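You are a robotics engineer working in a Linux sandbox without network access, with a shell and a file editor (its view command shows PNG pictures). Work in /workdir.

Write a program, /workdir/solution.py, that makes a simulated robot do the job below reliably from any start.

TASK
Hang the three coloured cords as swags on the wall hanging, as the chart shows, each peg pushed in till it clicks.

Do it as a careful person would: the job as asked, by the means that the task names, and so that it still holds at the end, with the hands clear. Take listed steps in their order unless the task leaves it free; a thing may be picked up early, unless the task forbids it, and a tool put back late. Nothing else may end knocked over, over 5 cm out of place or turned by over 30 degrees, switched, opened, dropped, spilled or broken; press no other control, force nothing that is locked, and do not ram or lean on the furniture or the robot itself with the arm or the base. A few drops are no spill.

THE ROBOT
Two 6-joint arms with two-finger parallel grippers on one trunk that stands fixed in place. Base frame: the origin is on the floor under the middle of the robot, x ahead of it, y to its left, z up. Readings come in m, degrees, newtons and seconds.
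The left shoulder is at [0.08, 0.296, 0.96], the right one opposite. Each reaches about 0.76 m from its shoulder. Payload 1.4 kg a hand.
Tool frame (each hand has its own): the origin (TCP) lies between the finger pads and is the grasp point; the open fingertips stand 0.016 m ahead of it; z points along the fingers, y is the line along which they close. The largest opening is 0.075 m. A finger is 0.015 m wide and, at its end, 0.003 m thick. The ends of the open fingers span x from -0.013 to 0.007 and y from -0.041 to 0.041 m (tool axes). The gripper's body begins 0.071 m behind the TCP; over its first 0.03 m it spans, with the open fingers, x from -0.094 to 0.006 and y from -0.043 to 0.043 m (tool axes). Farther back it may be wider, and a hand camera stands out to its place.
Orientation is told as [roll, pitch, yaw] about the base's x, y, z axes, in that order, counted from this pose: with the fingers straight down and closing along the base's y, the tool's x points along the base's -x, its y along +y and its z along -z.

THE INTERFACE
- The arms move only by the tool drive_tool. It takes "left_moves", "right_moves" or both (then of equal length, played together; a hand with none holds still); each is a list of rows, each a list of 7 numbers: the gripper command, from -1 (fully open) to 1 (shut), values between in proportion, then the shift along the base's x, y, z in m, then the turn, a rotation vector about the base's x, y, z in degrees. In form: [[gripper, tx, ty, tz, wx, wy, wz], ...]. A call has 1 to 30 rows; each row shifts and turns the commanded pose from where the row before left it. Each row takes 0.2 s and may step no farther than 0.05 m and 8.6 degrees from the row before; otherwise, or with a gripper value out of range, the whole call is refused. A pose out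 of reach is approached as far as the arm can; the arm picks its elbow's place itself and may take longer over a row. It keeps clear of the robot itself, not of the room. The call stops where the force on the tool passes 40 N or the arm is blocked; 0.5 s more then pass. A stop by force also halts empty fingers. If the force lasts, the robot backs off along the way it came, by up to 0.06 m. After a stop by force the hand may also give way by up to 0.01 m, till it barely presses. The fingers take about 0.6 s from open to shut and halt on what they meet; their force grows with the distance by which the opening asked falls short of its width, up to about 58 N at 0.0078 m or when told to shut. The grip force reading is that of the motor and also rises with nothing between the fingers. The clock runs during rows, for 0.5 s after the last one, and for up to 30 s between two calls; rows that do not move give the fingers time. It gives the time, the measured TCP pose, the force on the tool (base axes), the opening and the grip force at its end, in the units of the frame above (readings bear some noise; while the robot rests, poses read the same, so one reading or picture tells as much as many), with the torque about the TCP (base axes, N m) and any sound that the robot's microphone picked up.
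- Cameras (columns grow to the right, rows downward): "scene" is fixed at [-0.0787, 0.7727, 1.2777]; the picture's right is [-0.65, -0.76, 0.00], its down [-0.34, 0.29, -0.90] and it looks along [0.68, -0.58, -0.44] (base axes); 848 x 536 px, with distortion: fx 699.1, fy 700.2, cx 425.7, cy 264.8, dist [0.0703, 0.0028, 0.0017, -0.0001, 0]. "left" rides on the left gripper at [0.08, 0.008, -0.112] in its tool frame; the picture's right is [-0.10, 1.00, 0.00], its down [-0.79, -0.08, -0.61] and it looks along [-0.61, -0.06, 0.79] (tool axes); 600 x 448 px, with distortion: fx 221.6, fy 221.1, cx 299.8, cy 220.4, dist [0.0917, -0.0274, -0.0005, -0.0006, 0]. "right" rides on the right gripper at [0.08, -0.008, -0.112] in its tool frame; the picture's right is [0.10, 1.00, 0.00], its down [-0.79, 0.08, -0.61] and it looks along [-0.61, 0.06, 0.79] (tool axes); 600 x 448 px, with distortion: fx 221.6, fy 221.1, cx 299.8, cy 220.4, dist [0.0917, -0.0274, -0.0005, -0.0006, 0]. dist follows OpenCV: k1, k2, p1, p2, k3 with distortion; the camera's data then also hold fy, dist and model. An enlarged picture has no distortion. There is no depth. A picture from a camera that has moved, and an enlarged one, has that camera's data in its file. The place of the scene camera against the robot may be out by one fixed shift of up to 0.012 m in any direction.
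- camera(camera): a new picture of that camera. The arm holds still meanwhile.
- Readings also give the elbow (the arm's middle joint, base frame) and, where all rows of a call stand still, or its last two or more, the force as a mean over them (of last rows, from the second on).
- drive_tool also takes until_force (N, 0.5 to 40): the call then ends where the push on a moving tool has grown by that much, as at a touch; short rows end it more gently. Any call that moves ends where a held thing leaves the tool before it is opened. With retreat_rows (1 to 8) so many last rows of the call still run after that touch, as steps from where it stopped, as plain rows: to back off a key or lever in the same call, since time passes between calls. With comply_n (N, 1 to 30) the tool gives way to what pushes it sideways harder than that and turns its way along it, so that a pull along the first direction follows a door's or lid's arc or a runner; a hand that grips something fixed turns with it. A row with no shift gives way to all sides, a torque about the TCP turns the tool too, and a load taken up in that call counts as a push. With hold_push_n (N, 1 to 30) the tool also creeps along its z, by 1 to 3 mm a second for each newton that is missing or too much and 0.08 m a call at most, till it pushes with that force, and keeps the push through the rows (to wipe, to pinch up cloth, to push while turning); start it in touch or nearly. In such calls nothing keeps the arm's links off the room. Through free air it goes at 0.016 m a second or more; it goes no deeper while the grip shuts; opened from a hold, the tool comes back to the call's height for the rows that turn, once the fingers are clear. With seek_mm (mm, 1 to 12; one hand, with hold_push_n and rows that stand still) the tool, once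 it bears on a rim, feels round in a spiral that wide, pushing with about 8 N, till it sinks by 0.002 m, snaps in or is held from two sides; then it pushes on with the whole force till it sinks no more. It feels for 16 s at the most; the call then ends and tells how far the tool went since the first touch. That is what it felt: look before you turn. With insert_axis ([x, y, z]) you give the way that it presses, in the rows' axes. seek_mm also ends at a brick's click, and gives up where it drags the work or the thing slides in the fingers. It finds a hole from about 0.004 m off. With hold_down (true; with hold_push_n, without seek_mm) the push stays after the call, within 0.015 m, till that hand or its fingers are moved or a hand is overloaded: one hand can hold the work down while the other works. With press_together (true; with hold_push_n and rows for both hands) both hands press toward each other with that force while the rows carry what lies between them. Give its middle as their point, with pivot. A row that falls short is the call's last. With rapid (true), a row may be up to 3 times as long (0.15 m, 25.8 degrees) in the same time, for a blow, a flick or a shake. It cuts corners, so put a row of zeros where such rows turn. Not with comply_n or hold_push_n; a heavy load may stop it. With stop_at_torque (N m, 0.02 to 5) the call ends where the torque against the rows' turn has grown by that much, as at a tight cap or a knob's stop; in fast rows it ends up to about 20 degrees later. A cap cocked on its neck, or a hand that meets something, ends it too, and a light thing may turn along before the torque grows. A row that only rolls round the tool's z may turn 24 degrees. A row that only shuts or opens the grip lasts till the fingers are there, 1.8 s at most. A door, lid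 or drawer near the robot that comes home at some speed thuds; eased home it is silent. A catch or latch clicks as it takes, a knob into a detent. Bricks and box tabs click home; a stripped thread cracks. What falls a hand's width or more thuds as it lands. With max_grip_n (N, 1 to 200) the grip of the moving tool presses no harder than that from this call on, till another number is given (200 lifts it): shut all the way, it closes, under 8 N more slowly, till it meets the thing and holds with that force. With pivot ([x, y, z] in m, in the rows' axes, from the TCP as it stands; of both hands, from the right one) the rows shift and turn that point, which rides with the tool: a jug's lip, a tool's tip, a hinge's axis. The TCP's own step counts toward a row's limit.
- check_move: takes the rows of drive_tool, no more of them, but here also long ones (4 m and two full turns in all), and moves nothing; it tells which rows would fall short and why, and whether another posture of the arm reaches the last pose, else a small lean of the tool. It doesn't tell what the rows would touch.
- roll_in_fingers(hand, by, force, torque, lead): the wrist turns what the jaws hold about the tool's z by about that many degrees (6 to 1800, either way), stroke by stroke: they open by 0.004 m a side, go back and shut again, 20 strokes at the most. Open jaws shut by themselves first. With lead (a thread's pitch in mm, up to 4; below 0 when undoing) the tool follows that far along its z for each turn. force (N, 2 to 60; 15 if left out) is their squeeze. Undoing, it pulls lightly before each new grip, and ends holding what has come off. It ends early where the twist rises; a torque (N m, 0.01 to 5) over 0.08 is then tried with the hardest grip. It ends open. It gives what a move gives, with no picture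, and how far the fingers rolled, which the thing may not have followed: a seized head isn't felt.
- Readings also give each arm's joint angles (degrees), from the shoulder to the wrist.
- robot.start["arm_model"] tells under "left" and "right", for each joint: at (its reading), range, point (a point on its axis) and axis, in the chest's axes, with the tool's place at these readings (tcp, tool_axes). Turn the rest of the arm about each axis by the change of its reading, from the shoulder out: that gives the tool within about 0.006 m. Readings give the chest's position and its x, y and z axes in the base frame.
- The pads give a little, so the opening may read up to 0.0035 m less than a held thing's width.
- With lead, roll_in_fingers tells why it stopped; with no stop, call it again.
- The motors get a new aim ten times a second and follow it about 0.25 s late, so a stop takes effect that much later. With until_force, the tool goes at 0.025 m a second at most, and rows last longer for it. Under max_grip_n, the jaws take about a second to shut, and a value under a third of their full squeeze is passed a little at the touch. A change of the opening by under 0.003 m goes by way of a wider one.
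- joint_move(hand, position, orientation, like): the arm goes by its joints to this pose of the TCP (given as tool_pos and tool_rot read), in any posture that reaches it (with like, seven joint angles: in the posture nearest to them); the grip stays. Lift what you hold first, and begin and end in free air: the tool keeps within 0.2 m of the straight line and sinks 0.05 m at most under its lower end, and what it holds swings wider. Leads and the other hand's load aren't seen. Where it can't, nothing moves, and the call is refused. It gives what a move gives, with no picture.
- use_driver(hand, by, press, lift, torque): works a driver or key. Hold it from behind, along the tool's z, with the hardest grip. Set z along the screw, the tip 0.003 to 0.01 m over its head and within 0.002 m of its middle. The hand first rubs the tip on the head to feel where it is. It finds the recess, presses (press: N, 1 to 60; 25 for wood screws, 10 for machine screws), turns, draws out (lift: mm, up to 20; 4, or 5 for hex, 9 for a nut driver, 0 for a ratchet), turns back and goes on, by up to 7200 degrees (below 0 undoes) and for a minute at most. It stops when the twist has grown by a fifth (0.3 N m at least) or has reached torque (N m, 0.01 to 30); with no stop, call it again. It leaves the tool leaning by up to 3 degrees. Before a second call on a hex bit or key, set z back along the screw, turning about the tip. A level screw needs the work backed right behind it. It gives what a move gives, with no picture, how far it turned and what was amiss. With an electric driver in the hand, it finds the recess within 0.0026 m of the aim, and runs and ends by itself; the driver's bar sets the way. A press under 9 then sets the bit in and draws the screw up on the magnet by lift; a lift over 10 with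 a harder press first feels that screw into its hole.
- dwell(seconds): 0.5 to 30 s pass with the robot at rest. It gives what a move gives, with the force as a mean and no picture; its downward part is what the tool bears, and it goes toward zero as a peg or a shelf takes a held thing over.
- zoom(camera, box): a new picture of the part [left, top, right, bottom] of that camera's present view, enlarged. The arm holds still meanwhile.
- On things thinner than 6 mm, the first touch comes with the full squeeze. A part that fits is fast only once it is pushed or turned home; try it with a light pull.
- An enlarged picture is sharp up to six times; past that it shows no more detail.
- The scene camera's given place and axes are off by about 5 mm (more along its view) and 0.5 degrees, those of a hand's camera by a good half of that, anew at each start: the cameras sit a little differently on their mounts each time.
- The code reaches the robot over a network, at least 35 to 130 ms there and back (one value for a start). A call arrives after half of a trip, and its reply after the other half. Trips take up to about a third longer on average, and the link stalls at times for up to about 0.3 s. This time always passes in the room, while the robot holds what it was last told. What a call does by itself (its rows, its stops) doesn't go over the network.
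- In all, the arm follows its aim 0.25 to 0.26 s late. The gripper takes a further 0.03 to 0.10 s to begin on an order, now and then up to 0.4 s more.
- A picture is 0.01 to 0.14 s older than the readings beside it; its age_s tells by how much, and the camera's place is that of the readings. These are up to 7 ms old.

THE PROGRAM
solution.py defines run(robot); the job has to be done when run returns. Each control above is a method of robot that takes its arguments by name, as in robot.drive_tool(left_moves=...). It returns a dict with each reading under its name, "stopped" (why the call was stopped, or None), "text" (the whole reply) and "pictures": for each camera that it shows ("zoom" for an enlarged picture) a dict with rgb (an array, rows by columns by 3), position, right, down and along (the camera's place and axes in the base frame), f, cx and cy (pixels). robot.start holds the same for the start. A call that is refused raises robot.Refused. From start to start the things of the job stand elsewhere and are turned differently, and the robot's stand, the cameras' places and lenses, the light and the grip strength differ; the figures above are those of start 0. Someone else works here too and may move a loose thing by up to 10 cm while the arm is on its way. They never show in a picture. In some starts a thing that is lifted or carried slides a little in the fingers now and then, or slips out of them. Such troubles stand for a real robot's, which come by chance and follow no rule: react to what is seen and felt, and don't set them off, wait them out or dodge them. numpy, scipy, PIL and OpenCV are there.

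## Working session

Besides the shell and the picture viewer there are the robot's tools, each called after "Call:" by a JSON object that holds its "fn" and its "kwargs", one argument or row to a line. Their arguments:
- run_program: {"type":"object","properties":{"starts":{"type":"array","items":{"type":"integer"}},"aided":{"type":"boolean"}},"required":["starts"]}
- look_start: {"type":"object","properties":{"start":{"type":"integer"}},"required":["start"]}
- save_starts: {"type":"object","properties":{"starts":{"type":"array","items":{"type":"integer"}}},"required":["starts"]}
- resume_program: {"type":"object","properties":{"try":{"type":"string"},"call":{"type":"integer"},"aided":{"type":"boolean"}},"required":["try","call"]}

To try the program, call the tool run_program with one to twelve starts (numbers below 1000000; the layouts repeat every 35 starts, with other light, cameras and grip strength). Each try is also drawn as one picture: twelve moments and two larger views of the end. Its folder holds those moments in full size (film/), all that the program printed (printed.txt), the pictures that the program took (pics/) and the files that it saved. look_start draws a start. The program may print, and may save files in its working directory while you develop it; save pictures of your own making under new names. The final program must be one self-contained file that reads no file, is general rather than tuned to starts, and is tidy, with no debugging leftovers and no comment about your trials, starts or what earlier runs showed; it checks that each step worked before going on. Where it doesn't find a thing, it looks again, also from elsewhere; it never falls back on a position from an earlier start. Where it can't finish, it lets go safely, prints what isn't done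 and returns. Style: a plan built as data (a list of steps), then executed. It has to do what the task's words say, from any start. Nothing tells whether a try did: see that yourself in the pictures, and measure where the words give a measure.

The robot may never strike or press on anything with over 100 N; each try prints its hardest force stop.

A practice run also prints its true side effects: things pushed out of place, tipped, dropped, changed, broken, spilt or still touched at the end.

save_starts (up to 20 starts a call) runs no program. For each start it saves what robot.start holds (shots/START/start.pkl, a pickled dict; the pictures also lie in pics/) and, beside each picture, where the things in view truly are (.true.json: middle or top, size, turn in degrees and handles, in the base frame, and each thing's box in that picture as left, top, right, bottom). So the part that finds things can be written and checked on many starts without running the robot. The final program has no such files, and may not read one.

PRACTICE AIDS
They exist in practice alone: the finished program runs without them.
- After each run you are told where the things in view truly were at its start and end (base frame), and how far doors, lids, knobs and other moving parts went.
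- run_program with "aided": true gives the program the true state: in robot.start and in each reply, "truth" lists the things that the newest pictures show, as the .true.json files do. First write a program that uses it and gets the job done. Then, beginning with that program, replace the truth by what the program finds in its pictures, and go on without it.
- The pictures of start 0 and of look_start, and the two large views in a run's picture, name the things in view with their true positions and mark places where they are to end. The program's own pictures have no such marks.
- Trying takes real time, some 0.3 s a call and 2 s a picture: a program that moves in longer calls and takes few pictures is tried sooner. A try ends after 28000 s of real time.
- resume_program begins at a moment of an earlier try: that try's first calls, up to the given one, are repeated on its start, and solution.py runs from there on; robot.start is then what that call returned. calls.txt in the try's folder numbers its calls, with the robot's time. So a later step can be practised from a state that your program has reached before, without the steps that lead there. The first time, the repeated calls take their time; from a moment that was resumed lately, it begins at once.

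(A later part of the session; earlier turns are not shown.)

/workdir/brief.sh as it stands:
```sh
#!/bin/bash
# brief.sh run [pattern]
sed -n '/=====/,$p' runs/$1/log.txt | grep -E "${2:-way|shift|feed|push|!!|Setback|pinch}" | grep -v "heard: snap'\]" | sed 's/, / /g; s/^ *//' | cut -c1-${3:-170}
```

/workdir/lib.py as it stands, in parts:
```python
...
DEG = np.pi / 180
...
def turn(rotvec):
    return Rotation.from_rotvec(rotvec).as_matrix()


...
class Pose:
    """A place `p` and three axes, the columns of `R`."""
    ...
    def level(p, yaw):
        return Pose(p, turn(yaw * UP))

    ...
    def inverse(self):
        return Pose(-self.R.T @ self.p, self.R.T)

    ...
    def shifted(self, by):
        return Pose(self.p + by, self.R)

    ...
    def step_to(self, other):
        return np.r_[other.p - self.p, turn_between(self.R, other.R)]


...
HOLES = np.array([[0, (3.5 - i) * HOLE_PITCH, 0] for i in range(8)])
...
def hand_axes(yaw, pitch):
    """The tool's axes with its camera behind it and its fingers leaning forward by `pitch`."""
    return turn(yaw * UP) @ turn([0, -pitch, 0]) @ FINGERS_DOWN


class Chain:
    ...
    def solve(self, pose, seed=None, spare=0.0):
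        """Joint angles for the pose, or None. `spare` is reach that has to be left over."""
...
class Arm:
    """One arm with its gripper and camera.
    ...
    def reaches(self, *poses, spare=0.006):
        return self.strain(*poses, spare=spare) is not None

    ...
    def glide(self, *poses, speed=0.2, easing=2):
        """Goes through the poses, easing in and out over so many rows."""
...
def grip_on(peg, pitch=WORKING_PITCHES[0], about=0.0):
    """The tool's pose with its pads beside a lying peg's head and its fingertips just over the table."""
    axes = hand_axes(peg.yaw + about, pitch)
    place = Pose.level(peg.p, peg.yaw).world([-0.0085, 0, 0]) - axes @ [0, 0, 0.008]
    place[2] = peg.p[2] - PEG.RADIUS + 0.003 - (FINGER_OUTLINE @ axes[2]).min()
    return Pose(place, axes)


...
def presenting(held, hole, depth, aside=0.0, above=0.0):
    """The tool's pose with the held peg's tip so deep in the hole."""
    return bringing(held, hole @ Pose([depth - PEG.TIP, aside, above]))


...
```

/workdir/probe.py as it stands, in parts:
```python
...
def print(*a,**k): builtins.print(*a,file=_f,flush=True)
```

Call:
{"fn": "run_program", "kwargs": {
  "starts": [35,36,37,38,39,40,41,42],
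  "aided": true
}}

```text
start 35: the program ran to its end; ended at 703 s after 486 calls; force stops 0; side effects: none; picture: runs/015_start35/film.png
truly, at the start (base frame, m): orange swag cord middle [0.477, 0.506, 0.725]; orange cord peg middle [0.55, 0.543, 0.73], turned -94.0 degrees; orange cord peg middle [0.544, 0.459, 0.73], turned -94.0 degrees; green swag cord middle [0.672, -0.079, 0.725]; green cord peg middle [0.751, -0.062, 0.73], turned -108.0 degrees; green cord peg middle [0.725, -0.141, 0.73], turned -109.0 degrees; yellow swag cord middle [0.566, -0.117, 0.724]; yellow cord peg middle [0.67, -0.071, 0.73], turned -100.0 degrees; yellow cord peg middle [0.635, -0.201, 0.73], turned -103.0 degrees; brown kit mailer left front ear middle [0.423, -0.466, 0.721], turned to -0.0 degrees (shut 90.0, open 0.0); brown kit mailer front wall middle [0.422, -0.58, 0.721], turned to 0.0 degrees (shut 90.0, open 0.0); brown kit mailer left wall top middle [0.505, -0.425, 0.721], turned to 0.0 degrees (shut 90.0, open 0.0); brown kit mailer left inner wall middle [0.505, -0.393, 0.721], turned to 0.0 degrees (shut 90.0, open 0.0); brown kit mailer left outer wall middle [0.505, -0.457, 0.721], turned to -0.0 degrees (shut 90.0, open 0.0); brown kit mailer middle [0.505, -0.58, 0.721], turned -90.0 degrees; brown kit mailer left back ear middle [0.587, -0.466, 0.721], turned to 0.0 degrees (shut 90.0, open 0.0)
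truly, at the end (base frame, m): orange swag cord middle [0.443, 0.3, 0.814]; orange cord peg middle [0.507, 0.364, 0.825], turned -90.0 degrees; orange cord peg middle [0.507, 0.232, 0.825], turned -91.0 degrees; green swag cord middle [0.444, 0.121, 0.813]; green cord peg middle [0.507, 0.188, 0.825], turned -90.0 degrees; yellow swag cord middle [0.498, -0.017, 0.724]; yellow cord peg middle [0.398, -0.05, 0.73], turned 177.0 degrees; brown kit mailer left front ear middle [0.423, -0.466, 0.721], turned to -0.0 degrees (shut 90.0, open 0.0); brown kit mailer front wall middle [0.422, -0.58, 0.721], turned to 0.0 degrees (shut 90.0, open 0.0); brown kit mailer left outer wall middle [0.505, -0.457, 0.721], turned to -0.0 degrees (shut 90.0, open 0.0); brown kit mailer left wall top middle [0.505, -0.425, 0.721], turned to 0.0 degrees (shut 90.0, open 0.0); brown kit mailer middle [0.505, -0.58, 0.721], turned -90.0 degrees; brown kit mailer right front ear middle [0.423, -0.694, 0.721], turned to -0.0 degrees (shut 90.0, open 0.0); brown kit mailer left inner wall middle [0.505, -0.393, 0.721], turned to 0.0 degrees (shut 90.0, open 0.0)
truly, parts that move: brown kit mailer left front ear turns from 90 (shut) to 0 (open) degrees: -0 at the start, -0 to -0 on the way, -0 at the end; brown kit mailer front wall turns from 90 (shut) to 0 (open) degrees: 0 at the start, 0 to 0 on the way, 0 at the end; brown kit mailer left wall top turns from 90 (shut) to 0 (open) degrees: 0 at the start, 0 to 0 on the way, 0 at the end; brown kit mailer left inner wall turns from 90 (shut) to 0 (open) degrees: 0 at the start, 0 to 0 on the way, 0 at the end; brown kit mailer left outer wall turns from 90 (shut) to 0 (open) degrees: -0 at the start, -0 to -0 on the way, -0 at the end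; brown kit mailer left back ear turns from 90 (shut) to 0 (open) degrees: 0 at the start, 0 to 0 on the way, 0 at the end; brown kit mailer right front ear turns from 90 (shut) to 0 (open) degrees: -0 at the start, -0 to -0 on the way, -0 at the end; brown kit mailer left lid wing turns from 90 (shut) to 0 (open) degrees: 0 at the start, 0 to 0 on the way, 0 at the end
hang the first end of the green cord: the right arm cannot reach [ 0.72 -0.12  0.75]
hang the first end of the yellow cord: the left arm finds no way past [ 0.46 -0.1   1.12]
hang the first end of the yellow cord: the left arm finds no way past [ 0.46 -0.1   1.12]
hang the first end of the yellow cord: the left arm finds no way past [ 0.5  -0.1   1.12]
hang the first end of the yellow cord: the left arm finds no way past [ 0.46 -0.1   1.12]
hang the first end of the yellow cord: the left arm finds no way past [ 0.46 -0.1   1.12]
hang the first end of the yellow cord: the left arm finds no way past [ 0.49 -0.1   1.12]
hang the second end of the yellow cord: the left arm finds no way past [ 0.46 -0.1   1.12]
hang the second end of the yellow cord: the left arm finds no way past [ 0.49 -0.1   1.12]
hang the second end of the yellow cord: the left arm finds no way past [ 0.49 -0.1   1.12]
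hang the second end of the yellow cord: the left arm finds no way past [ 0.49 -0.1   1.12]
hang the second end of the yellow cord: the left arm finds no way past [ 0.46 -0.1   1.12]
hang the second end of the yellow cord: the left arm finds no way past [ 0.49 -0.1   1.12]
check the swags: the left arm finds no way past [ 0.46 -0.1   1.12]
check the swags: the left arm finds no way past [ 0.46 -0.1   1.12]
Not done: hang the first end of the yellow cord; hang the second end of the yellow cord; check the swags

start 36: the program ran to its end; ended at 358 s after 252 calls; force stops 0; side effects: none; picture: runs/015_start36/film.png
truly, at the start (base frame, m): orange swag cord middle [0.355, 0.354, 0.725]; orange cord peg middle [0.437, 0.348, 0.73], turned -125.0 degrees; orange cord peg middle [0.389, 0.279, 0.73], turned -125.0 degrees; green swag cord middle [0.598, -0.254, 0.725]; green cord peg middle [0.646, -0.188, 0.73], turned -67.0 degrees; green cord peg middle [0.679, -0.265, 0.73], turned -67.0 degrees; yellow swag cord middle [0.278, -0.142, 0.719]; yellow cord peg middle [0.361, -0.068, 0.73], turned -86.0 degrees; yellow cord peg middle [0.37, -0.204, 0.73], turned -86.0 degrees; brown kit mailer left front ear middle [0.373, -0.566, 0.721], turned to -0.0 degrees (shut 90.0, open 0.0); brown kit mailer left inner wall middle [0.455, -0.493, 0.721], turned to 0.0 degrees (shut 90.0, open 0.0); brown kit mailer left wall top middle [0.455, -0.525, 0.721], turned to 0.0 degrees (shut 90.0, open 0.0); brown kit mailer left outer wall middle [0.455, -0.557, 0.721], turned to -0.0 degrees (shut 90.0, open 0.0); brown kit mailer front wall middle [0.372, -0.68, 0.721], turned to 0.0 degrees (shut 90.0, open 0.0); bead tin middle [0.535,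 -0.41, 0.73], turned -90.0 degrees; brown kit mailer left back ear middle [0.537, -0.566, 0.721], turned to 0.0 degrees (shut 90.0, open 0.0)
truly, at the end (base frame, m): orange swag cord middle [0.394, 0.2, 0.811]; orange cord peg middle [0.457, 0.264, 0.825], turned -90.0 degrees; orange cord peg middle [0.457, 0.132, 0.825], turned -90.0 degrees; green swag cord middle [0.395, 0.02, 0.811]; green cord peg middle [0.457, 0.088, 0.825], turned -90.0 degrees; green cord peg middle [0.457, -0.044, 0.825], turned -90.0 degrees; yellow swag cord middle [0.385, 0.112, 0.811]; yellow cord peg middle [0.457, 0.22, 0.825], turned -90.0 degrees; yellow cord peg middle [0.457, 0.0, 0.825], turned -90.0 degrees; brown kit mailer left front ear middle [0.373, -0.566, 0.721], turned to -0.0 degrees (shut 90.0, open 0.0); brown kit mailer left inner wall middle [0.455, -0.493, 0.721], turned to 0.0 degrees (shut 90.0, open 0.0); brown kit mailer left wall top middle [0.455, -0.525, 0.721], turned to 0.0 degrees (shut 90.0, open 0.0); brown kit mailer left outer wall middle [0.455, -0.557, 0.721], turned to -0.0 degrees (shut 90.0, open 0.0); brown kit mailer front wall middle [0.372, -0.68, 0.721], turned to 0.0 degrees (shut 90.0, open 0.0); bead tin middle [0.535, -0.41, 0.73], turned -90.0 degrees; brown kit mailer middle [0.455, -0.68, 0.721], turned -90.0 degrees
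truly, parts that move: brown kit mailer left front ear turns from 90 (shut) to 0 (open) degrees: -0 at the start, -0 to -0 on the way, -0 at the end; brown kit mailer left inner wall turns from 90 (shut) to 0 (open) degrees: 0 at the start, 0 to 0 on the way, 0 at the end; brown kit mailer left wall top turns from 90 (shut) to 0 (open) degrees: 0 at the start, 0 to 0 on the way, 0 at the end; brown kit mailer left outer wall turns from 90 (shut) to 0 (open) degrees: -0 at the start, -0 to -0 on the way, -0 at the end; brown kit mailer front wall turns from 90 (shut) to 0 (open) degrees: 0 at the start, 0 to 0 on the way, 0 at the end; brown kit mailer left back ear turns from 90 (shut) to 0 (open) degrees: 0 at the start, 0 to 0 on the way, 0 at the end; brown kit mailer left lid wing turns from 90 (shut) to 0 (open) degrees: 0 at the start, 0 to 0 on the way, 0 at the end
All three swags hang, and every peg has clicked.

start 37: the program ran to its end; ended at 341 s after 237 calls; force stops 0; side effects: none; picture: runs/015_start37/film.png
truly, at the start (base frame, m): orange swag cord middle [0.418, 0.608, 0.725]; orange cord peg middle [0.497, 0.63, 0.73], turned -105.0 degrees; orange cord peg middle [0.475, 0.549, 0.73], turned -105.0 degrees; green swag cord middle [0.548, 0.0, 0.725]; green cord peg middle [0.594, 0.067, 0.73], turned -65.0 degrees; green cord peg middle [0.629, -0.009, 0.73], turned -65.0 degrees; yellow swag cord middle [0.378, -0.106, 0.724]; yellow cord peg middle [0.472, -0.045, 0.73], turned -95.0 degrees; yellow cord peg middle [0.46, -0.181, 0.73], turned -95.0 degrees; brown kit mailer left inner wall middle [0.455, -0.343, 0.721], turned to 0.0 degrees (shut 90.0, open 0.0); brown kit mailer left wall top middle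 [0.455, -0.375, 0.721], turned to 0.0 degrees (shut 90.0, open 0.0); brown kit mailer left front ear middle [0.373, -0.416, 0.721], turned to -0.0 degrees (shut 90.0, open 0.0); brown kit mailer left outer wall middle [0.455, -0.407, 0.721], turned to -0.0 degrees (shut 90.0, open 0.0); bead tin middle [0.535, -0.26, 0.73], turned -90.0 degrees; brown kit mailer left back ear middle [0.537, -0.416, 0.721], turned to 0.0 degrees (shut 90.0, open 0.0); cord hank middle [0.615, -0.335, 0.73], turned -5.0 degrees
truly, at the end (base frame, m): orange swag cord middle [0.395, 0.346, 0.811]; orange cord peg middle [0.457, 0.414, 0.825], turned -90.0 degrees; orange cord peg middle [0.457, 0.282, 0.825], turned -90.0 degrees; green swag cord middle [0.394, 0.17, 0.812]; green cord peg middle [0.457, 0.238, 0.825], turned -90.0 degrees; green cord peg middle [0.457, 0.106, 0.825], turned -90.0 degrees; yellow swag cord middle [0.385, 0.262, 0.812]; yellow cord peg middle [0.457, 0.37, 0.825], turned -90.0 degrees; yellow cord peg middle [0.457, 0.15, 0.825], turned -91.0 degrees; brown kit mailer front wall middle [0.372, -0.53, 0.721], turned to 0.0 degrees (shut 90.0, open 0.0); brown kit mailer left front ear middle [0.373, -0.416, 0.721], turned to -0.0 degrees (shut 90.0, open 0.0); brown kit mailer middle [0.455, -0.53, 0.721], turned -90.0 degrees; brown kit mailer right front ear middle [0.373, -0.644, 0.721], turned to -0.0 degrees (shut 90.0, open 0.0); brown kit mailer left outer wall middle [0.455, -0.407, 0.721], turned to -0.0 degrees (shut 90.0, open 0.0); brown kit mailer left wall top middle [0.455, -0.375, 0.721], turned to 0.0 degrees (shut 90.0, open 0.0); brown kit mailer left inner wall middle [0.455, -0.343, 0.721], turned to 0.0 degrees (shut 90.0, open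 0.0)
truly, parts that move: brown kit mailer left inner wall turns from 90 (shut) to 0 (open) degrees: 0 at the start, 0 to 0 on the way, 0 at the end; brown kit mailer left wall top turns from 90 (shut) to 0 (open) degrees: 0 at the start, 0 to 0 on the way, 0 at the end; brown kit mailer left front ear turns from 90 (shut) to 0 (open) degrees: -0 at the start, -0 to -0 on the way, -0 at the end; brown kit mailer left outer wall turns from 90 (shut) to 0 (open) degrees: -0 at the start, -0 to -0 on the way, -0 at the end; brown kit mailer left back ear turns from 90 (shut) to 0 (open) degrees: 0 at the start, 0 to 0 on the way, 0 at the end; brown kit mailer front wall turns from 90 (shut) to 0 (open) degrees: 0 at the start, 0 to 0 on the way, 0 at the end; brown kit mailer right front ear turns from 90 (shut) to 0 (open) degrees: -0 at the start, -0 to -0 on the way, -0 at the end; brown kit mailer left lid wing turns from 90 (shut) to 0 (open) degrees: 0 at the start, 0 to 0 on the way, 0 at the end
All three swags hang, and every peg has clicked.

start 38: the program ran to its end; ended at 346 s after 238 calls; force stops 0; side effects: none; picture: runs/015_start38/film.png
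truly, at the start (base frame, m): orange swag cord middle [0.515, 0.31, 0.731]; orange cord peg middle [0.592, 0.335, 0.73], turned -102.0 degrees; orange cord peg middle [0.574, 0.253, 0.73], turned -102.0 degrees; green swag cord middle [0.543, -0.207, 0.725]; green cord peg middle [0.612, -0.163, 0.73], turned -88.0 degrees; green cord peg middle [0.615, -0.247, 0.73], turned -88.0 degrees; yellow swag cord middle [0.35, -0.253, 0.724]; yellow cord peg middle [0.461, -0.252, 0.73], turned -127.0 degrees; yellow cord peg middle [0.379, -0.361, 0.73], turned -127.0 degrees; brown kit mailer left front ear middle [0.373, -0.616, 0.721], turned to -0.0 degrees (shut 90.0, open 0.0); brown kit mailer left inner wall middle [0.455, -0.543, 0.721], turned to 0.0 degrees (shut 90.0, open 0.0); brown kit mailer left wall top middle [0.455, -0.575, 0.721], turned to 0.0 degrees (shut 90.0, open 0.0); brown kit mailer left outer wall middle [0.455, -0.607, 0.721], turned to -0.0 degrees (shut 90.0, open 0.0); bead tin middle [0.535, -0.46, 0.73], turned -90.0 degrees; brown kit mailer front wall middle [0.372, -0.73, 0.721], turned to 0.0 degrees (shut 90.0, open 0.0); brown kit mailer middle [0.455, -0.73, 0.721], turned -90.0 degrees
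truly, at the end (base frame, m): orange swag cord middle [0.394, 0.148, 0.814]; orange cord peg middle [0.457, 0.214, 0.825], turned -90.0 degrees; orange cord peg middle [0.457, 0.082, 0.825], turned -90.0 degrees; green swag cord middle [0.394, -0.03, 0.812]; green cord peg middle [0.457, 0.038, 0.825], turned -90.0 degrees; green cord peg middle [0.457, -0.094, 0.825], turned -90.0 degrees; yellow swag cord middle [0.384, 0.063, 0.813]; yellow cord peg middle [0.457, 0.17, 0.825], turned -90.0 degrees; yellow cord peg middle [0.457, -0.05, 0.825], turned -91.0 degrees; brown kit mailer left front ear middle [0.373, -0.616, 0.721], turned to -0.0 degrees (shut 90.0, open 0.0); brown kit mailer left inner wall middle [0.455, -0.543, 0.721], turned to 0.0 degrees (shut 90.0, open 0.0); brown kit mailer left wall top middle [0.455, -0.575, 0.721], turned to 0.0 degrees (shut 90.0, open 0.0); brown kit mailer left outer wall middle [0.455, -0.607, 0.721], turned to -0.0 degrees (shut 90.0, open 0.0); bead tin middle [0.535, -0.46, 0.73], turned -90.0 degrees; brown kit mailer front wall middle [0.372, -0.73, 0.721], turned to 0.0 degrees (shut 90.0, open 0.0); brown kit mailer left back ear middle [0.537, -0.616, 0.721], turned to 0.0 degrees (shut 90.0, open 0.0)
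truly, parts that move: brown kit mailer left front ear turns from 90 (shut) to 0 (open) degrees: -0 at the start, -0 to -0 on the way, -0 at the end; brown kit mailer left inner wall turns from 90 (shut) to 0 (open) degrees: 0 at the start, 0 to 0 on the way, 0 at the end; brown kit mailer left wall top turns from 90 (shut) to 0 (open) degrees: 0 at the start, 0 to 0 on the way, 0 at the end; brown kit mailer left outer wall turns from 90 (shut) to 0 (open) degrees: -0 at the start, -0 to -0 on the way, -0 at the end; brown kit mailer front wall turns from 90 (shut) to 0 (open) degrees: 0 at the start, 0 to 0 on the way, 0 at the end; brown kit mailer left back ear turns from 90 (shut) to 0 (open) degrees: 0 at the start, 0 to 0 on the way, 0 at the end; brown kit mailer left lid wing turns from 90 (shut) to 0 (open) degrees: 0 at the start, 0 to 0 on the way, 0 at the end
All three swags hang, and every peg has clicked.

start 39: the program ran to its end; ended at 385 s after 272 calls; force stops 0; side effects: none; picture: runs/015_start39/film.png
truly, at the start (base frame, m): orange swag cord middle [0.485, 0.491, 0.725]; orange cord peg middle [0.566, 0.496, 0.73], turned -117.0 degrees; orange cord peg middle [0.528, 0.421, 0.73], turned -117.0 degrees; green swag cord middle [0.603, -0.104, 0.725]; green cord peg middle [0.677, -0.071, 0.73], turned -97.0 degrees; green cord peg middle [0.668, -0.154, 0.73], turned -97.0 degrees; yellow swag cord middle [0.375, -0.267, 0.724]; yellow cord peg middle [0.434, -0.173, 0.73], turned -70.0 degrees; yellow cord peg middle [0.481, -0.301, 0.73], turned -70.0 degrees; brown kit mailer left front ear middle [0.373, -0.566, 0.721], turned to -0.0 degrees (shut 90.0, open 0.0); brown kit mailer left inner wall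 middle [0.455, -0.493, 0.721], turned to 0.0 degrees (shut 90.0, open 0.0); brown kit mailer left wall top middle [0.455, -0.525, 0.721], turned to 0.0 degrees (shut 90.0, open 0.0); brown kit mailer left outer wall middle [0.455, -0.557, 0.721], turned to -0.0 degrees (shut 90.0, open 0.0); bead tin middle [0.535, -0.41, 0.73], turned -90.0 degrees; brown kit mailer front wall middle [0.372, -0.68, 0.721], turned to 0.0 degrees (shut 90.0, open 0.0); brown kit mailer left back ear middle [0.537, -0.566, 0.721], turned to 0.0 degrees (shut 90.0, open 0.0)
truly, at the end (base frame, m): orange swag cord middle [0.394, 0.2, 0.811]; orange cord peg middle [0.457, 0.264, 0.825], turned -90.0 degrees; orange cord peg middle [0.457, 0.132, 0.825], turned -90.0 degrees; green swag cord middle [0.395, 0.02, 0.811]; green cord peg middle [0.457, 0.088, 0.825], turned -90.0 degrees; green cord peg middle [0.457, -0.044, 0.825], turned -90.0 degrees; yellow swag cord middle [0.385, 0.108, 0.811]; yellow cord peg middle [0.457, 0.22, 0.825], turned -90.0 degrees; yellow cord peg middle [0.457, 0.0, 0.825], turned -90.0 degrees; brown kit mailer left front ear middle [0.373, -0.566, 0.721], turned to -0.0 degrees (shut 90.0, open 0.0); brown kit mailer left inner wall middle [0.455, -0.493, 0.721], turned to 0.0 degrees (shut 90.0, open 0.0); brown kit mailer left wall top middle [0.455, -0.525, 0.721], turned to 0.0 degrees (shut 90.0, open 0.0); brown kit mailer left outer wall middle [0.455, -0.557, 0.721], turned to -0.0 degrees (shut 90.0, open 0.0); brown kit mailer front wall middle [0.372, -0.68, 0.721], turned to 0.0 degrees (shut 90.0, open 0.0); bead tin middle [0.535, -0.41, 0.73], turned -90.0 degrees; brown kit mailer middle [0.455, -0.68, 0.721], turned -90.0 degrees
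truly, parts that move: brown kit mailer left front ear turns from 90 (shut) to 0 (open) degrees: -0 at the start, -0 to -0 on the way, -0 at the end; brown kit mailer left inner wall turns from 90 (shut) to 0 (open) degrees: 0 at the start, 0 to 0 on the way, 0 at the end; brown kit mailer left wall top turns from 90 (shut) to 0 (open) degrees: 0 at the start, 0 to 0 on the way, 0 at the end; brown kit mailer left outer wall turns from 90 (shut) to 0 (open) degrees: -0 at the start, -0 to -0 on the way, -0 at the end; brown kit mailer front wall turns from 90 (shut) to 0 (open) degrees: 0 at the start, 0 to 0 on the way, 0 at the end; brown kit mailer left back ear turns from 90 (shut) to 0 (open) degrees: 0 at the start, 0 to 0 on the way, 0 at the end; brown kit mailer left lid wing turns from 90 (shut) to 0 (open) degrees: 0 at the start, 0 to 0 on the way, 0 at the end
All three swags hang, and every peg has clicked.

start 40: the program ran to its end; ended at 805 s after 567 calls; force stops 0; side effects: none; picture: runs/015_start40/film.png
truly, at the start (base frame, m): orange swag cord middle [0.362, 0.387, 0.725]; orange cord peg middle [0.444, 0.381, 0.73], turned -125.0 degrees; orange cord peg middle [0.395, 0.312, 0.73], turned -125.0 degrees; green swag cord middle [0.57, -0.127, 0.735]; green cord peg middle [0.629, -0.118, 0.73], turned -128.0 degrees; green cord peg middle [0.577, -0.184, 0.73], turned -128.0 degrees; yellow swag cord middle [0.418, -0.323, 0.724]; yellow cord peg middle [0.471, -0.225, 0.73], turned -66.0 degrees; yellow cord peg middle [0.526, -0.349, 0.73], turned -66.0 degrees; brown kit mailer left front ear middle [0.373, -0.616, 0.721], turned to -0.0 degrees (shut 90.0, open 0.0); brown kit mailer left inner wall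 middle [0.455, -0.543, 0.721], turned to 0.0 degrees (shut 90.0, open 0.0); brown kit mailer left wall top middle [0.455, -0.575, 0.721], turned to 0.0 degrees (shut 90.0, open 0.0); brown kit mailer left outer wall middle [0.455, -0.607, 0.721], turned to -0.0 degrees (shut 90.0, open 0.0); bead tin middle [0.535, -0.46, 0.73], turned -90.0 degrees; brown kit mailer front wall middle [0.372, -0.73, 0.721], turned to 0.0 degrees (shut 90.0, open 0.0); brown kit mailer left back ear middle [0.537, -0.616, 0.721], turned to 0.0 degrees (shut 90.0, open 0.0)
truly, at the end (base frame, m): orange swag cord middle [0.396, 0.15, 0.808]; orange cord peg middle [0.457, 0.214, 0.825], turned -90.0 degrees; orange cord peg middle [0.457, 0.082, 0.825], turned -90.0 degrees; green swag cord middle [0.398, -0.069, 0.773]; green cord peg middle [0.399, -0.103, 0.731], turned 54.0 degrees; green cord peg middle [0.456, -0.094, 0.825], turned -89.0 degrees; yellow swag cord middle [0.388, 0.058, 0.802]; yellow cord peg middle [0.457, 0.17, 0.825], turned -90.0 degrees; yellow cord peg middle [0.456, -0.05, 0.825], turned -90.0 degrees; brown kit mailer left front ear middle [0.373, -0.616, 0.721], turned to -0.0 degrees (shut 90.0, open 0.0); brown kit mailer left inner wall middle [0.455, -0.543, 0.721], turned to 0.0 degrees (shut 90.0, open 0.0); brown kit mailer left wall top middle [0.455, -0.575, 0.721], turned to 0.0 degrees (shut 90.0, open 0.0); brown kit mailer left outer wall middle [0.455, -0.607, 0.721], turned to -0.0 degrees (shut 90.0, open 0.0); bead tin middle [0.535, -0.46, 0.73], turned -90.0 degrees; brown kit mailer front wall middle [0.372, -0.73, 0.721], turned to 0.0 degrees (shut 90.0, open 0.0); brown kit mailer left back ear middle [0.537, -0.616, 0.721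], turned to 0.0 degrees (shut 90.0, open 0.0)
truly, parts that move: brown kit mailer left front ear turns from 90 (shut) to 0 (open) degrees: -0 at the start, -0 to -0 on the way, -0 at the end; brown kit mailer left inner wall turns from 90 (shut) to 0 (open) degrees: 0 at the start, 0 to 0 on the way, 0 at the end; brown kit mailer left wall top turns from 90 (shut) to 0 (open) degrees: 0 at the start, 0 to 0 on the way, 0 at the end; brown kit mailer left outer wall turns from 90 (shut) to 0 (open) degrees: -0 at the start, -0 to -0 on the way, -0 at the end; brown kit mailer front wall turns from 90 (shut) to 0 (open) degrees: 0 at the start, 0 to 0 on the way, 0 at the end; brown kit mailer left back ear turns from 90 (shut) to 0 (open) degrees: 0 at the start, 0 to 0 on the way, 0 at the end; brown kit mailer left lid wing turns from 90 (shut) to 0 (open) degrees: 0 at the start, 0 to 0 on the way, 0 at the end
hang the second end of the green cord: the green peg does not lie between the fingers
hang the second end of the green cord: the green peg does not lie between the fingers
hang the second end of the green cord: the green peg does not lie between the fingers
hang the second end of the green cord: the green peg is no longer where it was seen
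hang the second end of the green cord: the green peg is no longer where it was seen
hang the second end of the green cord: the green peg is no longer where it was seen
check the swags: the right arm fell short of [ 0.42 -0.01  0.73]
check the swags: the fingers did not get the green peg
Not done: hang the second end of the green cord; check the swags

start 41: the program ran to its end; ended at 379 s after 257 calls; force stops 0; side effects: none; picture: runs/015_start41/film.png
truly, at the start (base frame, m): orange swag cord middle [0.407, 0.391, 0.725]; orange cord peg middle [0.482, 0.425, 0.73], turned -96.0 degrees; orange cord peg middle [0.472, 0.342, 0.73], turned -96.0 degrees; green swag cord middle [0.568, -0.197, 0.725]; green cord peg middle [0.603, -0.123, 0.73], turned -56.0 degrees; green cord peg middle [0.649, -0.193, 0.73], turned -56.0 degrees; yellow swag cord middle [0.296, -0.133, 0.722]; yellow cord peg middle [0.392, -0.076, 0.73], turned -97.0 degrees; yellow cord peg middle [0.375, -0.211, 0.73], turned -97.0 degrees; brown kit mailer left front ear middle [0.373, -0.616, 0.721], turned to -0.0 degrees (shut 90.0, open 0.0); brown kit mailer left inner wall middle [0.455, -0.543, 0.721], turned to 0.0 degrees (shut 90.0, open 0.0); brown kit mailer left wall top middle [0.455, -0.575, 0.721], turned to 0.0 degrees (shut 90.0, open 0.0); brown kit mailer left outer wall middle [0.455, -0.607, 0.721], turned to -0.0 degrees (shut 90.0, open 0.0); bead tin middle [0.535, -0.46, 0.73], turned -90.0 degrees; brown kit mailer front wall middle [0.372, -0.73, 0.721], turned to 0.0 degrees (shut 90.0, open 0.0); brown kit mailer left back ear middle [0.537, -0.616, 0.721], turned to 0.0 degrees (shut 90.0, open 0.0)
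truly, at the end (base frame, m): orange swag cord middle [0.395, 0.15, 0.811]; orange cord peg middle [0.457, 0.214, 0.825], turned -90.0 degrees; orange cord peg middle [0.457, 0.082, 0.825], turned -90.0 degrees; green swag cord middle [0.395, -0.03, 0.809]; green cord peg middle [0.457, 0.038, 0.825], turned -90.0 degrees; green cord peg middle [0.457, -0.094, 0.825], turned -90.0 degrees; yellow swag cord middle [0.386, 0.059, 0.809]; yellow cord peg middle [0.457, 0.17, 0.825], turned -89.0 degrees; yellow cord peg middle [0.457, -0.05, 0.825], turned -90.0 degrees; brown kit mailer left front ear middle [0.373, -0.616, 0.721], turned to -0.0 degrees (shut 90.0, open 0.0); brown kit mailer left inner wall middle [0.455, -0.543, 0.721], turned to 0.0 degrees (shut 90.0, open 0.0); brown kit mailer left wall top middle [0.455, -0.575, 0.721], turned to 0.0 degrees (shut 90.0, open 0.0); brown kit mailer left outer wall middle [0.455, -0.607, 0.721], turned to -0.0 degrees (shut 90.0, open 0.0); bead tin middle [0.535, -0.46, 0.73], turned -90.0 degrees; brown kit mailer front wall middle [0.372, -0.73, 0.721], turned to 0.0 degrees (shut 90.0, open 0.0); brown kit mailer left back ear middle [0.537, -0.616, 0.721], turned to 0.0 degrees (shut 90.0, open 0.0)
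truly, parts that move: brown kit mailer left front ear turns from 90 (shut) to 0 (open) degrees: -0 at the start, -0 to -0 on the way, -0 at the end; brown kit mailer left inner wall turns from 90 (shut) to 0 (open) degrees: 0 at the start, 0 to 0 on the way, 0 at the end; brown kit mailer left wall top turns from 90 (shut) to 0 (open) degrees: 0 at the start, 0 to 0 on the way, 0 at the end; brown kit mailer left outer wall turns from 90 (shut) to 0 (open) degrees: -0 at the start, -0 to -0 on the way, -0 at the end; brown kit mailer front wall turns from 90 (shut) to 0 (open) degrees: 0 at the start, 0 to 0 on the way, 0 at the end; brown kit mailer left back ear turns from 90 (shut) to 0 (open) degrees: 0 at the start, 0 to 0 on the way, 0 at the end; brown kit mailer left lid wing turns from 90 (shut) to 0 (open) degrees: 0 at the start, 0 to 0 on the way, 0 at the end
hang the first end of the yellow cord: the left arm fell short of [ 0.38 -0.07  0.75]
hang the first end of the yellow cord: the left arm fell short of [ 0.3  -0.01  0.96]
All three swags hang, and every peg has clicked.

start 42: the program ran to its end; ended at 419 s after 302 calls; force stops 0; side effects: none; picture: runs/015_start42/film.png
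truly, at the start (base frame, m): orange swag cord middle [0.397, 0.285, 0.725]; orange cord peg middle [0.463, 0.333, 0.73], turned -85.0 degrees; orange cord peg middle [0.47, 0.249, 0.73], turned -85.0 degrees; green swag cord middle [0.573, -0.293, 0.725]; green cord peg middle [0.632, -0.237, 0.73], turned -77.0 degrees; green cord peg middle [0.65, -0.319, 0.73], turned -77.0 degrees; yellow swag cord middle [0.343, -0.358, 0.724]; yellow cord peg middle [0.45, -0.326, 0.73], turned -111.0 degrees; yellow cord peg middle [0.402, -0.453, 0.73], turned -111.0 degrees
truly, at the end (base frame, m): orange swag cord middle [0.395, 0.05, 0.811]; orange cord peg middle [0.457, 0.114, 0.825], turned -90.0 degrees; orange cord peg middle [0.457, -0.018, 0.825], turned -90.0 degrees; green swag cord middle [0.394, -0.13, 0.811]; green cord peg middle [0.457, -0.062, 0.825], turned -90.0 degrees; green cord peg middle [0.457, -0.194, 0.825], turned -90.0 degrees; yellow swag cord middle [0.385, -0.042, 0.81]; yellow cord peg middle [0.457, 0.07, 0.825], turned -91.0 degrees; yellow cord peg middle [0.457, -0.15, 0.825], turned -90.0 degrees; brown kit mailer left inner wall middle [0.455, -0.643, 0.721], turned to 0.0 degrees (shut 90.0, open 0.0); brown kit mailer left front ear middle [0.373, -0.716, 0.721], turned to -0.0 degrees (shut 90.0, open 0.0); brown kit mailer left wall top middle [0.455, -0.675, 0.721], turned to 0.0 degrees (shut 90.0, open 0.0); bead tin middle [0.535, -0.56, 0.73], turned -90.0 degrees; brown kit mailer left outer wall middle [0.455, -0.707, 0.721], turned to -0.0 degrees (shut 90.0, open 0.0)
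truly, parts that move: brown kit mailer left inner wall turns from 90 (shut) to 0 (open) degrees: 0 at the start, 0 to 0 on the way, 0 at the end; brown kit mailer left front ear turns from 90 (shut) to 0 (open) degrees: -0 at the start, -0 to -0 on the way, -0 at the end; brown kit mailer left wall top turns from 90 (shut) to 0 (open) degrees: 0 at the start, 0 to 0 on the way, 0 at the end; brown kit mailer left outer wall turns from 90 (shut) to 0 (open) degrees: -0 at the start, -0 to -0 on the way, -0 at the end; brown kit mailer left lid wing turns from 90 (shut) to 0 (open) degrees: 0 at the start, 0 to 0 on the way, 0 at the end; brown kit mailer left back ear turns from 90 (shut) to 0 (open) degrees: 0 at the start, 0 to 0 on the way, 0 at the end
All three swags hang, and every peg has clicked.
```

```bash
cd /workdir; ./brief.sh 015_start35 'way|shift|!!|pinch' 150 | sed -n 3,14p; echo; ./brief.sh 015_start41 'way|shift|!!|pinch' 330 | sed -n 5,20p; echo; ./brief.sh 015_start40 'way|shift|!!|pinch' 150 | sed -n 5,18p
```

```text
100 147s way inf left 5 [234.1 -269.4 -102.5] -18 40
100 147s shift right 8 [207.0 -349.1 -101.7] -19 [130.0 -380.0 -101.7] -20 [0.0 0.0 0.0] 47 0
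!! PRINT 105 hang the first end of the green cord: the right arm cannot reach [ 0.72 -0.12  0.75]
111 165s way inf left 5 [234.3 -264.1 -100.1] -18 40
111 165s shift right 8 [208.2 -343.8 -100.4] -18 [130.0 -380.0 -100.4] -20 [0.0 0.0 0.0] 47 0
132 197s way 0.3 right 8 [129.2 -380.6 -103.0] -17 40
169 262s way 0.32 left 5 [-81.3 -54.9 -88.3] 55 40
204 312s way inf left 7 [116.6 -413.6 -98.3] -17 40
204 312s shift right 7 [116.6 -413.6 -98.3] -17 [10.0 -300.0 -98.3] -20 [0.0 0.0 0.0] 38 0
222 342s way 0.11 left 7 [7.2 -315.2 -98.3] -44 40
!! PRINT 233 hang the first end of the yellow cord: the left arm finds no way past [ 0.46 -0.1   1.12]
241 371s way 0.6 left 7 [5.6 -315.8 -86.3] -54 40

171 247s way 0.1 left 2 [-81.9 -136.0 -93.5] -6 40
!! PRINT 175 hang the first end of the yellow cord: the left arm fell short of [ 0.38 -0.07  0.75]
!! PRINT 176 hang the first end of the yellow cord: the left arm fell short of [ 0.3  -0.01  0.96]
180 263s way 0.22 right 7 [-91.1 -272.0 -90.1] -6 40
217 325s way 0.15 right 2 [-100.9 0.1 -92.6] 27 40
!! PRINT 257 All three swags hang and every peg has clicked.

123 174s way 0.02 right 8 [127.2 -260.0 -99.2] 7 40
158 229s way 0.46 right 5 [-104.4 -78.6 -94.6] 91 40
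!! PRINT 165 hang the second end of the green cord: the green peg does not lie between the fingers
170 245s way inf left 5 [-94.6 -83.3 -95.8] 91 40
170 245s shift right 5 [-94.6 -83.3 -95.8] 91 [-92.0 -69.0 -94.5] 45 [0.0 0.0 0.0] 20 0
196 281s way inf left 5 [-98.0 -91.1 -94.6] 90 40
196 281s shift right 5 [-98.0 -91.1 -94.6] 90 [-92.0 -69.0 -94.5] 45 [0.0 0.0 0.0] 20 0
217 311s way 0.9 right 5 [-96.5 -81.8 -94.9] 84 40
!! PRINT 224 hang the second end of the green cord: the green peg does not lie between the fingers
233 329s way inf left 5 [-86.9 -88.0 -95.5] 79 40
233 329s shift right 5 [-86.9 -88.0 -95.5] 79 [-92.0 -69.0 -94.5] 45 [0.0 0.0 0.0] 20 0
250 354s way inf left 5 [-92.3 -85.0 -95.2] 87 40
250 354s shift right 5 [-92.3 -85.0 -95.2] 87 [-92.0 -69.0 -94.5] 45 [0.0 0.0 0.0] 20 0
277 392s way inf left 5 [-92.4 -80.9 -95.2] 89 40
```

```bash
cd /workdir && grep -h " push " runs/015*/log.txt | grep -vc '\*'; grep -h " push " runs/015*/log.txt | wc -l;  grep " push " runs/015*/log.txt | grep -v '\*' | cut -c1-150; grep -h "hole None" runs/015*/log.txt | wc -l; grep -h '!!' runs/015*/log.txt | grep -v PRINT | sed 's/^ *!! [0-9]* //' | sed 's/[0-9.-]\+/N/g' | cut -c1-200 | sort | uniq -c
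```

```text
5
50
runs/015_start39/log.txt:   133 196s push 3 -3.4  5 -2.7  relaxed [-7.9, -1.6, -4.0]
runs/015_start42/log.txt:   159 232s push 3 6.7  5 7.1  relaxed [3.2, 0.7, -0.5]
runs/015_start42/log.txt:   210 307s push 3 6.0  5 6.7  relaxed [2.6, 1.7, 0.2]
runs/015_start42/log.txt:   225 325s push 3 6.1  5 6.9  relaxed [4.1, 2.0, 1.2]
runs/015_start42/log.txt:   240 342s push 3 6.3  5 6.8  relaxed [4.1, 1.7, 1.3]
0
     45 drive_tool ['heard: snap']
```

```bash
cd /workdir && awk '$1>=171 && $1<=178' runs/015_start41/log.txt | grep -v likely | sed 's/, / /g' | cut -c1-200; sed -n '172,179p' runs/015_start41/calls.txt | cut -c1-260; echo; awk '$1>=200 && $1<=262' runs/015_start42/log.txt | grep -vE 'likely|likeness' | sed 's/, / /g' | cut -c1-170;  awk '$1>=122 && $1<=134' runs/015_start39/log.txt | grep -vE 'likely|likeness' | sed 's/, / /g' | cut -c1-170
```

```text
171 peg ([370.6 -207.7 727.4] [-5.7 -0.6]) moved [-1.2 0.6 0.8] [0.6 0.6 2.3] q 0.86 yellow truth y [-4.4 3.3 -2.6] -7.0 90
   171 247s way 0.1 left 2 [-81.9 -136.0 -93.5] -6 40
174 peg ([391.1 -76.3 728.4] [-5.9 -0.4]) moved [6.9 -2.9 0.8] [0.1 0.4 -0.1] q 0.71 yellow truth y [-0.9 -0.3 -1.6] -7.0 90
172 251.9 s drive_tool
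173 256.7 s drive_tool
174 256.8 s zoom
175 258.7 s drive_tool
176 261.9 s drive_tool
177 263.1 s drive_tool
178 263.2 s zoom
179 263.4 s zoom

   200 294s hole [-0.0 1.1 -4.1]
   207 303s feed [-14.0 -0.3 -2.7] [-8.7 0.7 1.8] [-6.4 0.4 0.1] [-3.5 0.2 0.1] [-0.4 1.1 0.6] [2.3 -0.5 0.8]
   210 307s push 3 6.0  5 6.7  relaxed [2.6 1.7 0.2]
214 held ([423.4 -141.3 802.1] [1.4 -0.3]) moved [0.2 -0.0 0.3] [0.0 0.1 -0.0] q 0.67 yellow truth y [2.4 8.7 -6.9] 0.0 91
   215 312s hole [-0.0 -0.1 0.3]
   222 320s feed [-13.1 0.4 -1.5] [-9.3 0.5 1.5] [-7.5 -0.7 -0.7] [-4.2 -0.5 -0.4] [-0.2 0.5 0.8] [2.7 -0.4 -0.2]
   225 325s push 3 6.1  5 6.9  relaxed [4.1 2.0 1.2]
229 held ([423.4 -141.3 803.3] [1.0 0.1]) moved [0.3 -0.3 -0.0] [0.2 -0.0 0.1] q 0.68 yellow truth y [2.4 8.7 -7.7] 0.0 91
   230 329s hole [-0.0 -0.1 -0.3]
   237 338s feed [-12.0 0.4 -0.1] [-8.4 0.3 0.7] [-7.4 0.2 -1.0] [-3.6 0.4 0.7] [-0.3 -0.2 0.8] [2.3 0.4 0.1]
   240 342s push 3 6.3  5 6.8  relaxed [4.1 1.7 1.3]
244 held ([422.8 -142.3 802.6] [1.3 -0.0]) moved [0.2 -0.2 0.6] [0.0 -0.0 0.0] q 0.67 yellow truth y [1.8 8.7 -7.4] 0.0 91
   245 346s hole [-0.0 0.2 0.4]
   252 355s feed [-12.8 0.3 -1.2] [-9.5 0.2 1.2] [-6.6 -0.5 1.2] [-2.7 -0.1 -0.6] [0.9 0.3 0.8] [2.7 -0.3 -1.1]
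   259 368s push 3 7.8  5 12.2  7 17.0  9 21.6  11 23.8 * 13 24.3 * relaxed [20.2 2.5 1.2]
122 held ([415.6 -43.6 807.6] [0.4 -0.3]) moved [-0.1 0.1 0.2] [0.1 -0.0 -0.0] q 0.76 green truth g [-17.4 1.4 -4.4] 0.0 90
   123 182s hole [-0.0 1.0 -0.1]
   130 192s feed [-11.3 -1.1 -2.6] [-8.6 -0.4 -0.0] [-5.2 0.8 1.5] [-4.2 0.5 0.3] [-4.2 0.9 -1.6] [-4.0 0.5 -2.2]
   133 196s push 3 -3.4  5 -2.7  relaxed [-7.9 -1.6 -4.0]
```

```bash
cd /workdir && cat > solution.py <<'E'
def run(robot):
    s=robot.start
    for k in s:
        if k.startswith('left') and 'force' not in k: print(k,s[k])
    r=robot.dwell(seconds=0.5)
    for k in ('left_tool_pos','left_tool_rot','left_joint angles'): print(k,r[k])
    rows=[[-0.12,0.003,-0.002,-0.015,0,0,0]]*3
    print(robot.check_move(left_moves=rows)['text'][:400])
    r=robot.drive_tool(left_moves=rows)
    for k in ('left_tool_pos','left_tool_rot','left_joint angles'): print(k,r[k])
E
```

```text
(no output)
```

Call:
{"fn": "resume_program", "kwargs": {
  "try": "015_start41",
  "call": 173
}}

```text
start 41: the program ran to its end; ended at 259 s after 3 calls; force stops 0; side effects: swag green cord is still touched; picture: runs/016_start41/film.png
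truly, at the start (base frame, m): orange swag cord middle [0.407, 0.391, 0.725]; orange cord peg middle [0.482, 0.425, 0.73], turned -96.0 degrees; orange cord peg middle [0.472, 0.342, 0.73], turned -96.0 degrees; green swag cord middle [0.568, -0.197, 0.725]; green cord peg middle [0.603, -0.123, 0.73], turned -56.0 degrees; green cord peg middle [0.649, -0.193, 0.73], turned -56.0 degrees; yellow swag cord middle [0.296, -0.133, 0.722]; yellow cord peg middle [0.392, -0.076, 0.73], turned -97.0 degrees; yellow cord peg middle [0.375, -0.211, 0.73], turned -97.0 degrees; brown kit mailer left front ear middle [0.373, -0.616, 0.721], turned to -0.0 degrees (shut 90.0, open 0.0); brown kit mailer left inner wall middle [0.455, -0.543, 0.721], turned to 0.0 degrees (shut 90.0, open 0.0); brown kit mailer left wall top middle [0.455, -0.575, 0.721], turned to 0.0 degrees (shut 90.0, open 0.0); brown kit mailer left outer wall middle [0.455, -0.607, 0.721], turned to -0.0 degrees (shut 90.0, open 0.0); bead tin middle [0.535, -0.46, 0.73], turned -90.0 degrees; brown kit mailer front wall middle [0.372, -0.73, 0.721], turned to 0.0 degrees (shut 90.0, open 0.0); brown kit mailer left back ear middle [0.537, -0.616, 0.721], turned to 0.0 degrees (shut 90.0, open 0.0)
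truly, at the end (base frame, m): orange swag cord middle [0.394, 0.15, 0.814]; orange cord peg middle [0.457, 0.214, 0.825], turned -90.0 degrees; orange cord peg middle [0.457, 0.082, 0.825], turned -90.0 degrees; green swag cord middle [0.414, -0.037, 0.792]; green cord peg middle [0.457, -0.094, 0.824], turned -91.0 degrees; yellow swag cord middle [0.296, -0.133, 0.722]; yellow cord peg middle [0.392, -0.076, 0.73], turned -97.0 degrees; yellow cord peg middle [0.375, -0.211, 0.73], turned -97.0 degrees; brown kit mailer left front ear middle [0.373, -0.616, 0.721], turned to -0.0 degrees (shut 90.0, open 0.0); brown kit mailer left inner wall middle [0.455, -0.543, 0.721], turned to 0.0 degrees (shut 90.0, open 0.0); brown kit mailer left wall top middle [0.455, -0.575, 0.721], turned to 0.0 degrees (shut 90.0, open 0.0); brown kit mailer left outer wall middle [0.455, -0.607, 0.721], turned to -0.0 degrees (shut 90.0, open 0.0); bead tin middle [0.535, -0.46, 0.73], turned -90.0 degrees; brown kit mailer front wall middle [0.372, -0.73, 0.721], turned to 0.0 degrees (shut 90.0, open 0.0); brown kit mailer left back ear middle [0.537, -0.616, 0.721], turned to 0.0 degrees (shut 90.0, open 0.0); swag chart middle [0.78, 0.152, 0.822], turned -91.0 degrees
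truly, parts that move: brown kit mailer left front ear turns from 90 (shut) to 0 (open) degrees: -0 at the start, -0 to -0 on the way, -0 at the end; brown kit mailer left inner wall turns from 90 (shut) to 0 (open) degrees: 0 at the start, 0 to 0 on the way, 0 at the end; brown kit mailer left wall top turns from 90 (shut) to 0 (open) degrees: 0 at the start, 0 to 0 on the way, 0 at the end; brown kit mailer left outer wall turns from 90 (shut) to 0 (open) degrees: -0 at the start, -0 to -0 on the way, -0 at the end; brown kit mailer front wall turns from 90 (shut) to 0 (open) degrees: 0 at the start, 0 to 0 on the way, 0 at the end; brown kit mailer left back ear turns from 90 (shut) to 0 (open) degrees: 0 at the start, 0 to 0 on the way, 0 at the end; brown kit mailer left lid wing turns from 90 (shut) to 0 (open) degrees: 0 at the start, 0 to 0 on the way, 0 at the end
left_tool_pos [0.3718, -0.0867, 0.809]
left_tool_rot [-3.6, -43.6, -1.5]
left_ft_torque [0.0, 0.0, -0.03]
left_gripper_width 0.0416
left_joint angles [58.5, 40.2, 0.0, 96.9, 12.3, 122.8, 46.3]
left_elbow [0.1599, 0.1379, 1.162]
left joints allow a turn about the tool's z of [170.0, -70.0]
left_tool_pos [0.3718, -0.0866, 0.8089]
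left_tool_rot [-3.6, -43.6, -1.6]
left_joint angles [58.5, 40.2, 0.0, 96.9, 12.3, 122.8, 46.3]
every row is in reach
left_tool_pos [0.3953, -0.0935, 0.7782]
left_tool_rot [-5.0, -46.7, 0.7]
left_joint angles [57.3, 46.8, 0.0, 95.0, 4.4, 124.6, 45.0]
```

```bash
cd /workdir && grep calibrated runs/014_start10/log.txt; cat > solution.py <<'E'
import sys; sys.path.insert(0,'/workdir')
from lib import *
import pickle
def run(robot):
    arm=Arm(robot,'left'); stand=Pose.level([0.317,0.395,0.825],45*DEG)
    arm.opening=0.021
    arm.glide(Pose([0.27,0.43,0.98],hand_axes(45*DEG,15*DEG)))
    f=open('log.txt','w'); R=[]
    for n in (1,2,4,5):
      for pitch in (20,25,32,40):
        held=grip_on(Pose((0,0,0)),pitch*DEG).shifted([-0.0004*(40-pitch),0,0]).inverse()
        for lean in (0,25,-25):
          for at in ((-0.014,0,-0.015),(-0.006,0,0)):
            pose=presenting(held,stand@Pose(HOLES[n-1],turn([lean*DEG,0,0])),*at)
            s=arm.chain.pose(arm.aim).step_to(pose)
            t=robot.check_move(left_moves=[[0.44,*s[:3].tolist(),*(s[3:]/DEG).tolist()]])['text']
            print(n,pitch,lean,at[0],arm.chain.solve(pose) is not None,arm.reaches(pose),t.replace('\n',' | ')[:330],file=f,flush=True); R.append((pose.p,pose.R,t))
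    pickle.dump(R,open('r.pkl','wb'))
    print([ (t['name'],t['centre'],t['yaw']) for t in robot.camera(camera='right')['truth'] if t['name'] in('bead tin','brown kit mailer')])
E
```

```text
calibrated left True [-0.0, -0.3, 0.0, 0.3, -0.2, 5.8] ([318.5, 402.1, 825.3], [45.0, 0.0]) t 20.3 33
calibrated right True [-0.6, 1.0, 0.5, 3.0, 1.5, -1.3] ([319.3, 399.1, 823.5], [44.2, 0.0]) t 32.2 48
```

Call:
{"fn": "run_program", "kwargs": {
  "starts": [10],
  "aided": true
}}

```text
start 10: the program ran to its end; ended at 9 s after 98 calls; force stops 0; side effects: none; picture: runs/017_start10/film.png
truly, at the start (base frame, m): orange swag cord middle [0.124, 0.624, 0.725]; orange cord peg middle [0.094, 0.7, 0.73], turned -9.0 degrees; orange cord peg middle [0.177, 0.687, 0.73], turned -9.0 degrees; green swag cord middle [0.595, 0.215, 0.725]; green cord peg middle [0.569, 0.291, 0.73], turned -12.0 degrees; green cord peg middle [0.651, 0.273, 0.73], turned -12.0 degrees; yellow swag cord middle [0.512, 0.109, 0.724]; yellow cord peg middle [0.472, 0.213, 0.73], turned -17.0 degrees; yellow cord peg middle [0.602, 0.173, 0.73], turned -17.0 degrees; brown kit mailer left front ear middle [0.735, -0.136, 0.721], turned to -0.0 degrees (shut 90.0, open 0.0)
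truly, at the end (base frame, m): orange swag cord middle [0.124, 0.624, 0.725]; orange cord peg middle [0.094, 0.7, 0.73], turned -9.0 degrees; orange cord peg middle [0.177, 0.687, 0.73], turned -9.0 degrees; green swag cord middle [0.595, 0.215, 0.725]; green cord peg middle [0.569, 0.291, 0.73], turned -12.0 degrees; green cord peg middle [0.651, 0.273, 0.73], turned -12.0 degrees; yellow swag cord middle [0.512, 0.109, 0.724]; yellow cord peg middle [0.472, 0.213, 0.73], turned -17.0 degrees; yellow cord peg middle [0.602, 0.173, 0.73], turned -17.0 degrees; swag chart middle [0.508, 0.611, 0.822], turned -57.0 degrees; brown kit mailer left front ear middle [0.735, -0.136, 0.721], turned to -0.0 degrees (shut 90.0, open 0.0)
truly, parts that move: brown kit mailer left front ear turns from 90 (shut) to 0 (open) degrees: -0 at the start, -0 to -0 on the way, -0 at the end
[]
```

```bash
cd /workdir && cut -d' ' -f7- runs/017_start10/log.txt | sed 's/[0-9.-]\+/N/g' | sort | uniq -c | sort -rn | head -8; awk '{k=$1" p"$2; v=($7=="every")?"ok":"--"; a[k]=a[k]" "($4<-0.01?"| "$3":":"")v(($5=="True")?"":"x")(($6=="True")?"+":"")} END{for(k in a) print k,a[k]}' runs/017_start10/log.txt | sort
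```

```text
     59 every row is in reach
     36 left hand would fall short: row N (row N: the arm would meet the robot's body; short by N m and N degrees; no clear posture reaches the last pose from here; it does with the tool turned by [N, N, N] degrees about the base axes)
      1 left hand would fall short: row N (row N: the arm would meet the robot's body; short by N m and N degrees; another posture of the arm reaches the last pose)awk: cmd. line:1: error: attempt to use non-function `v' in function call
```

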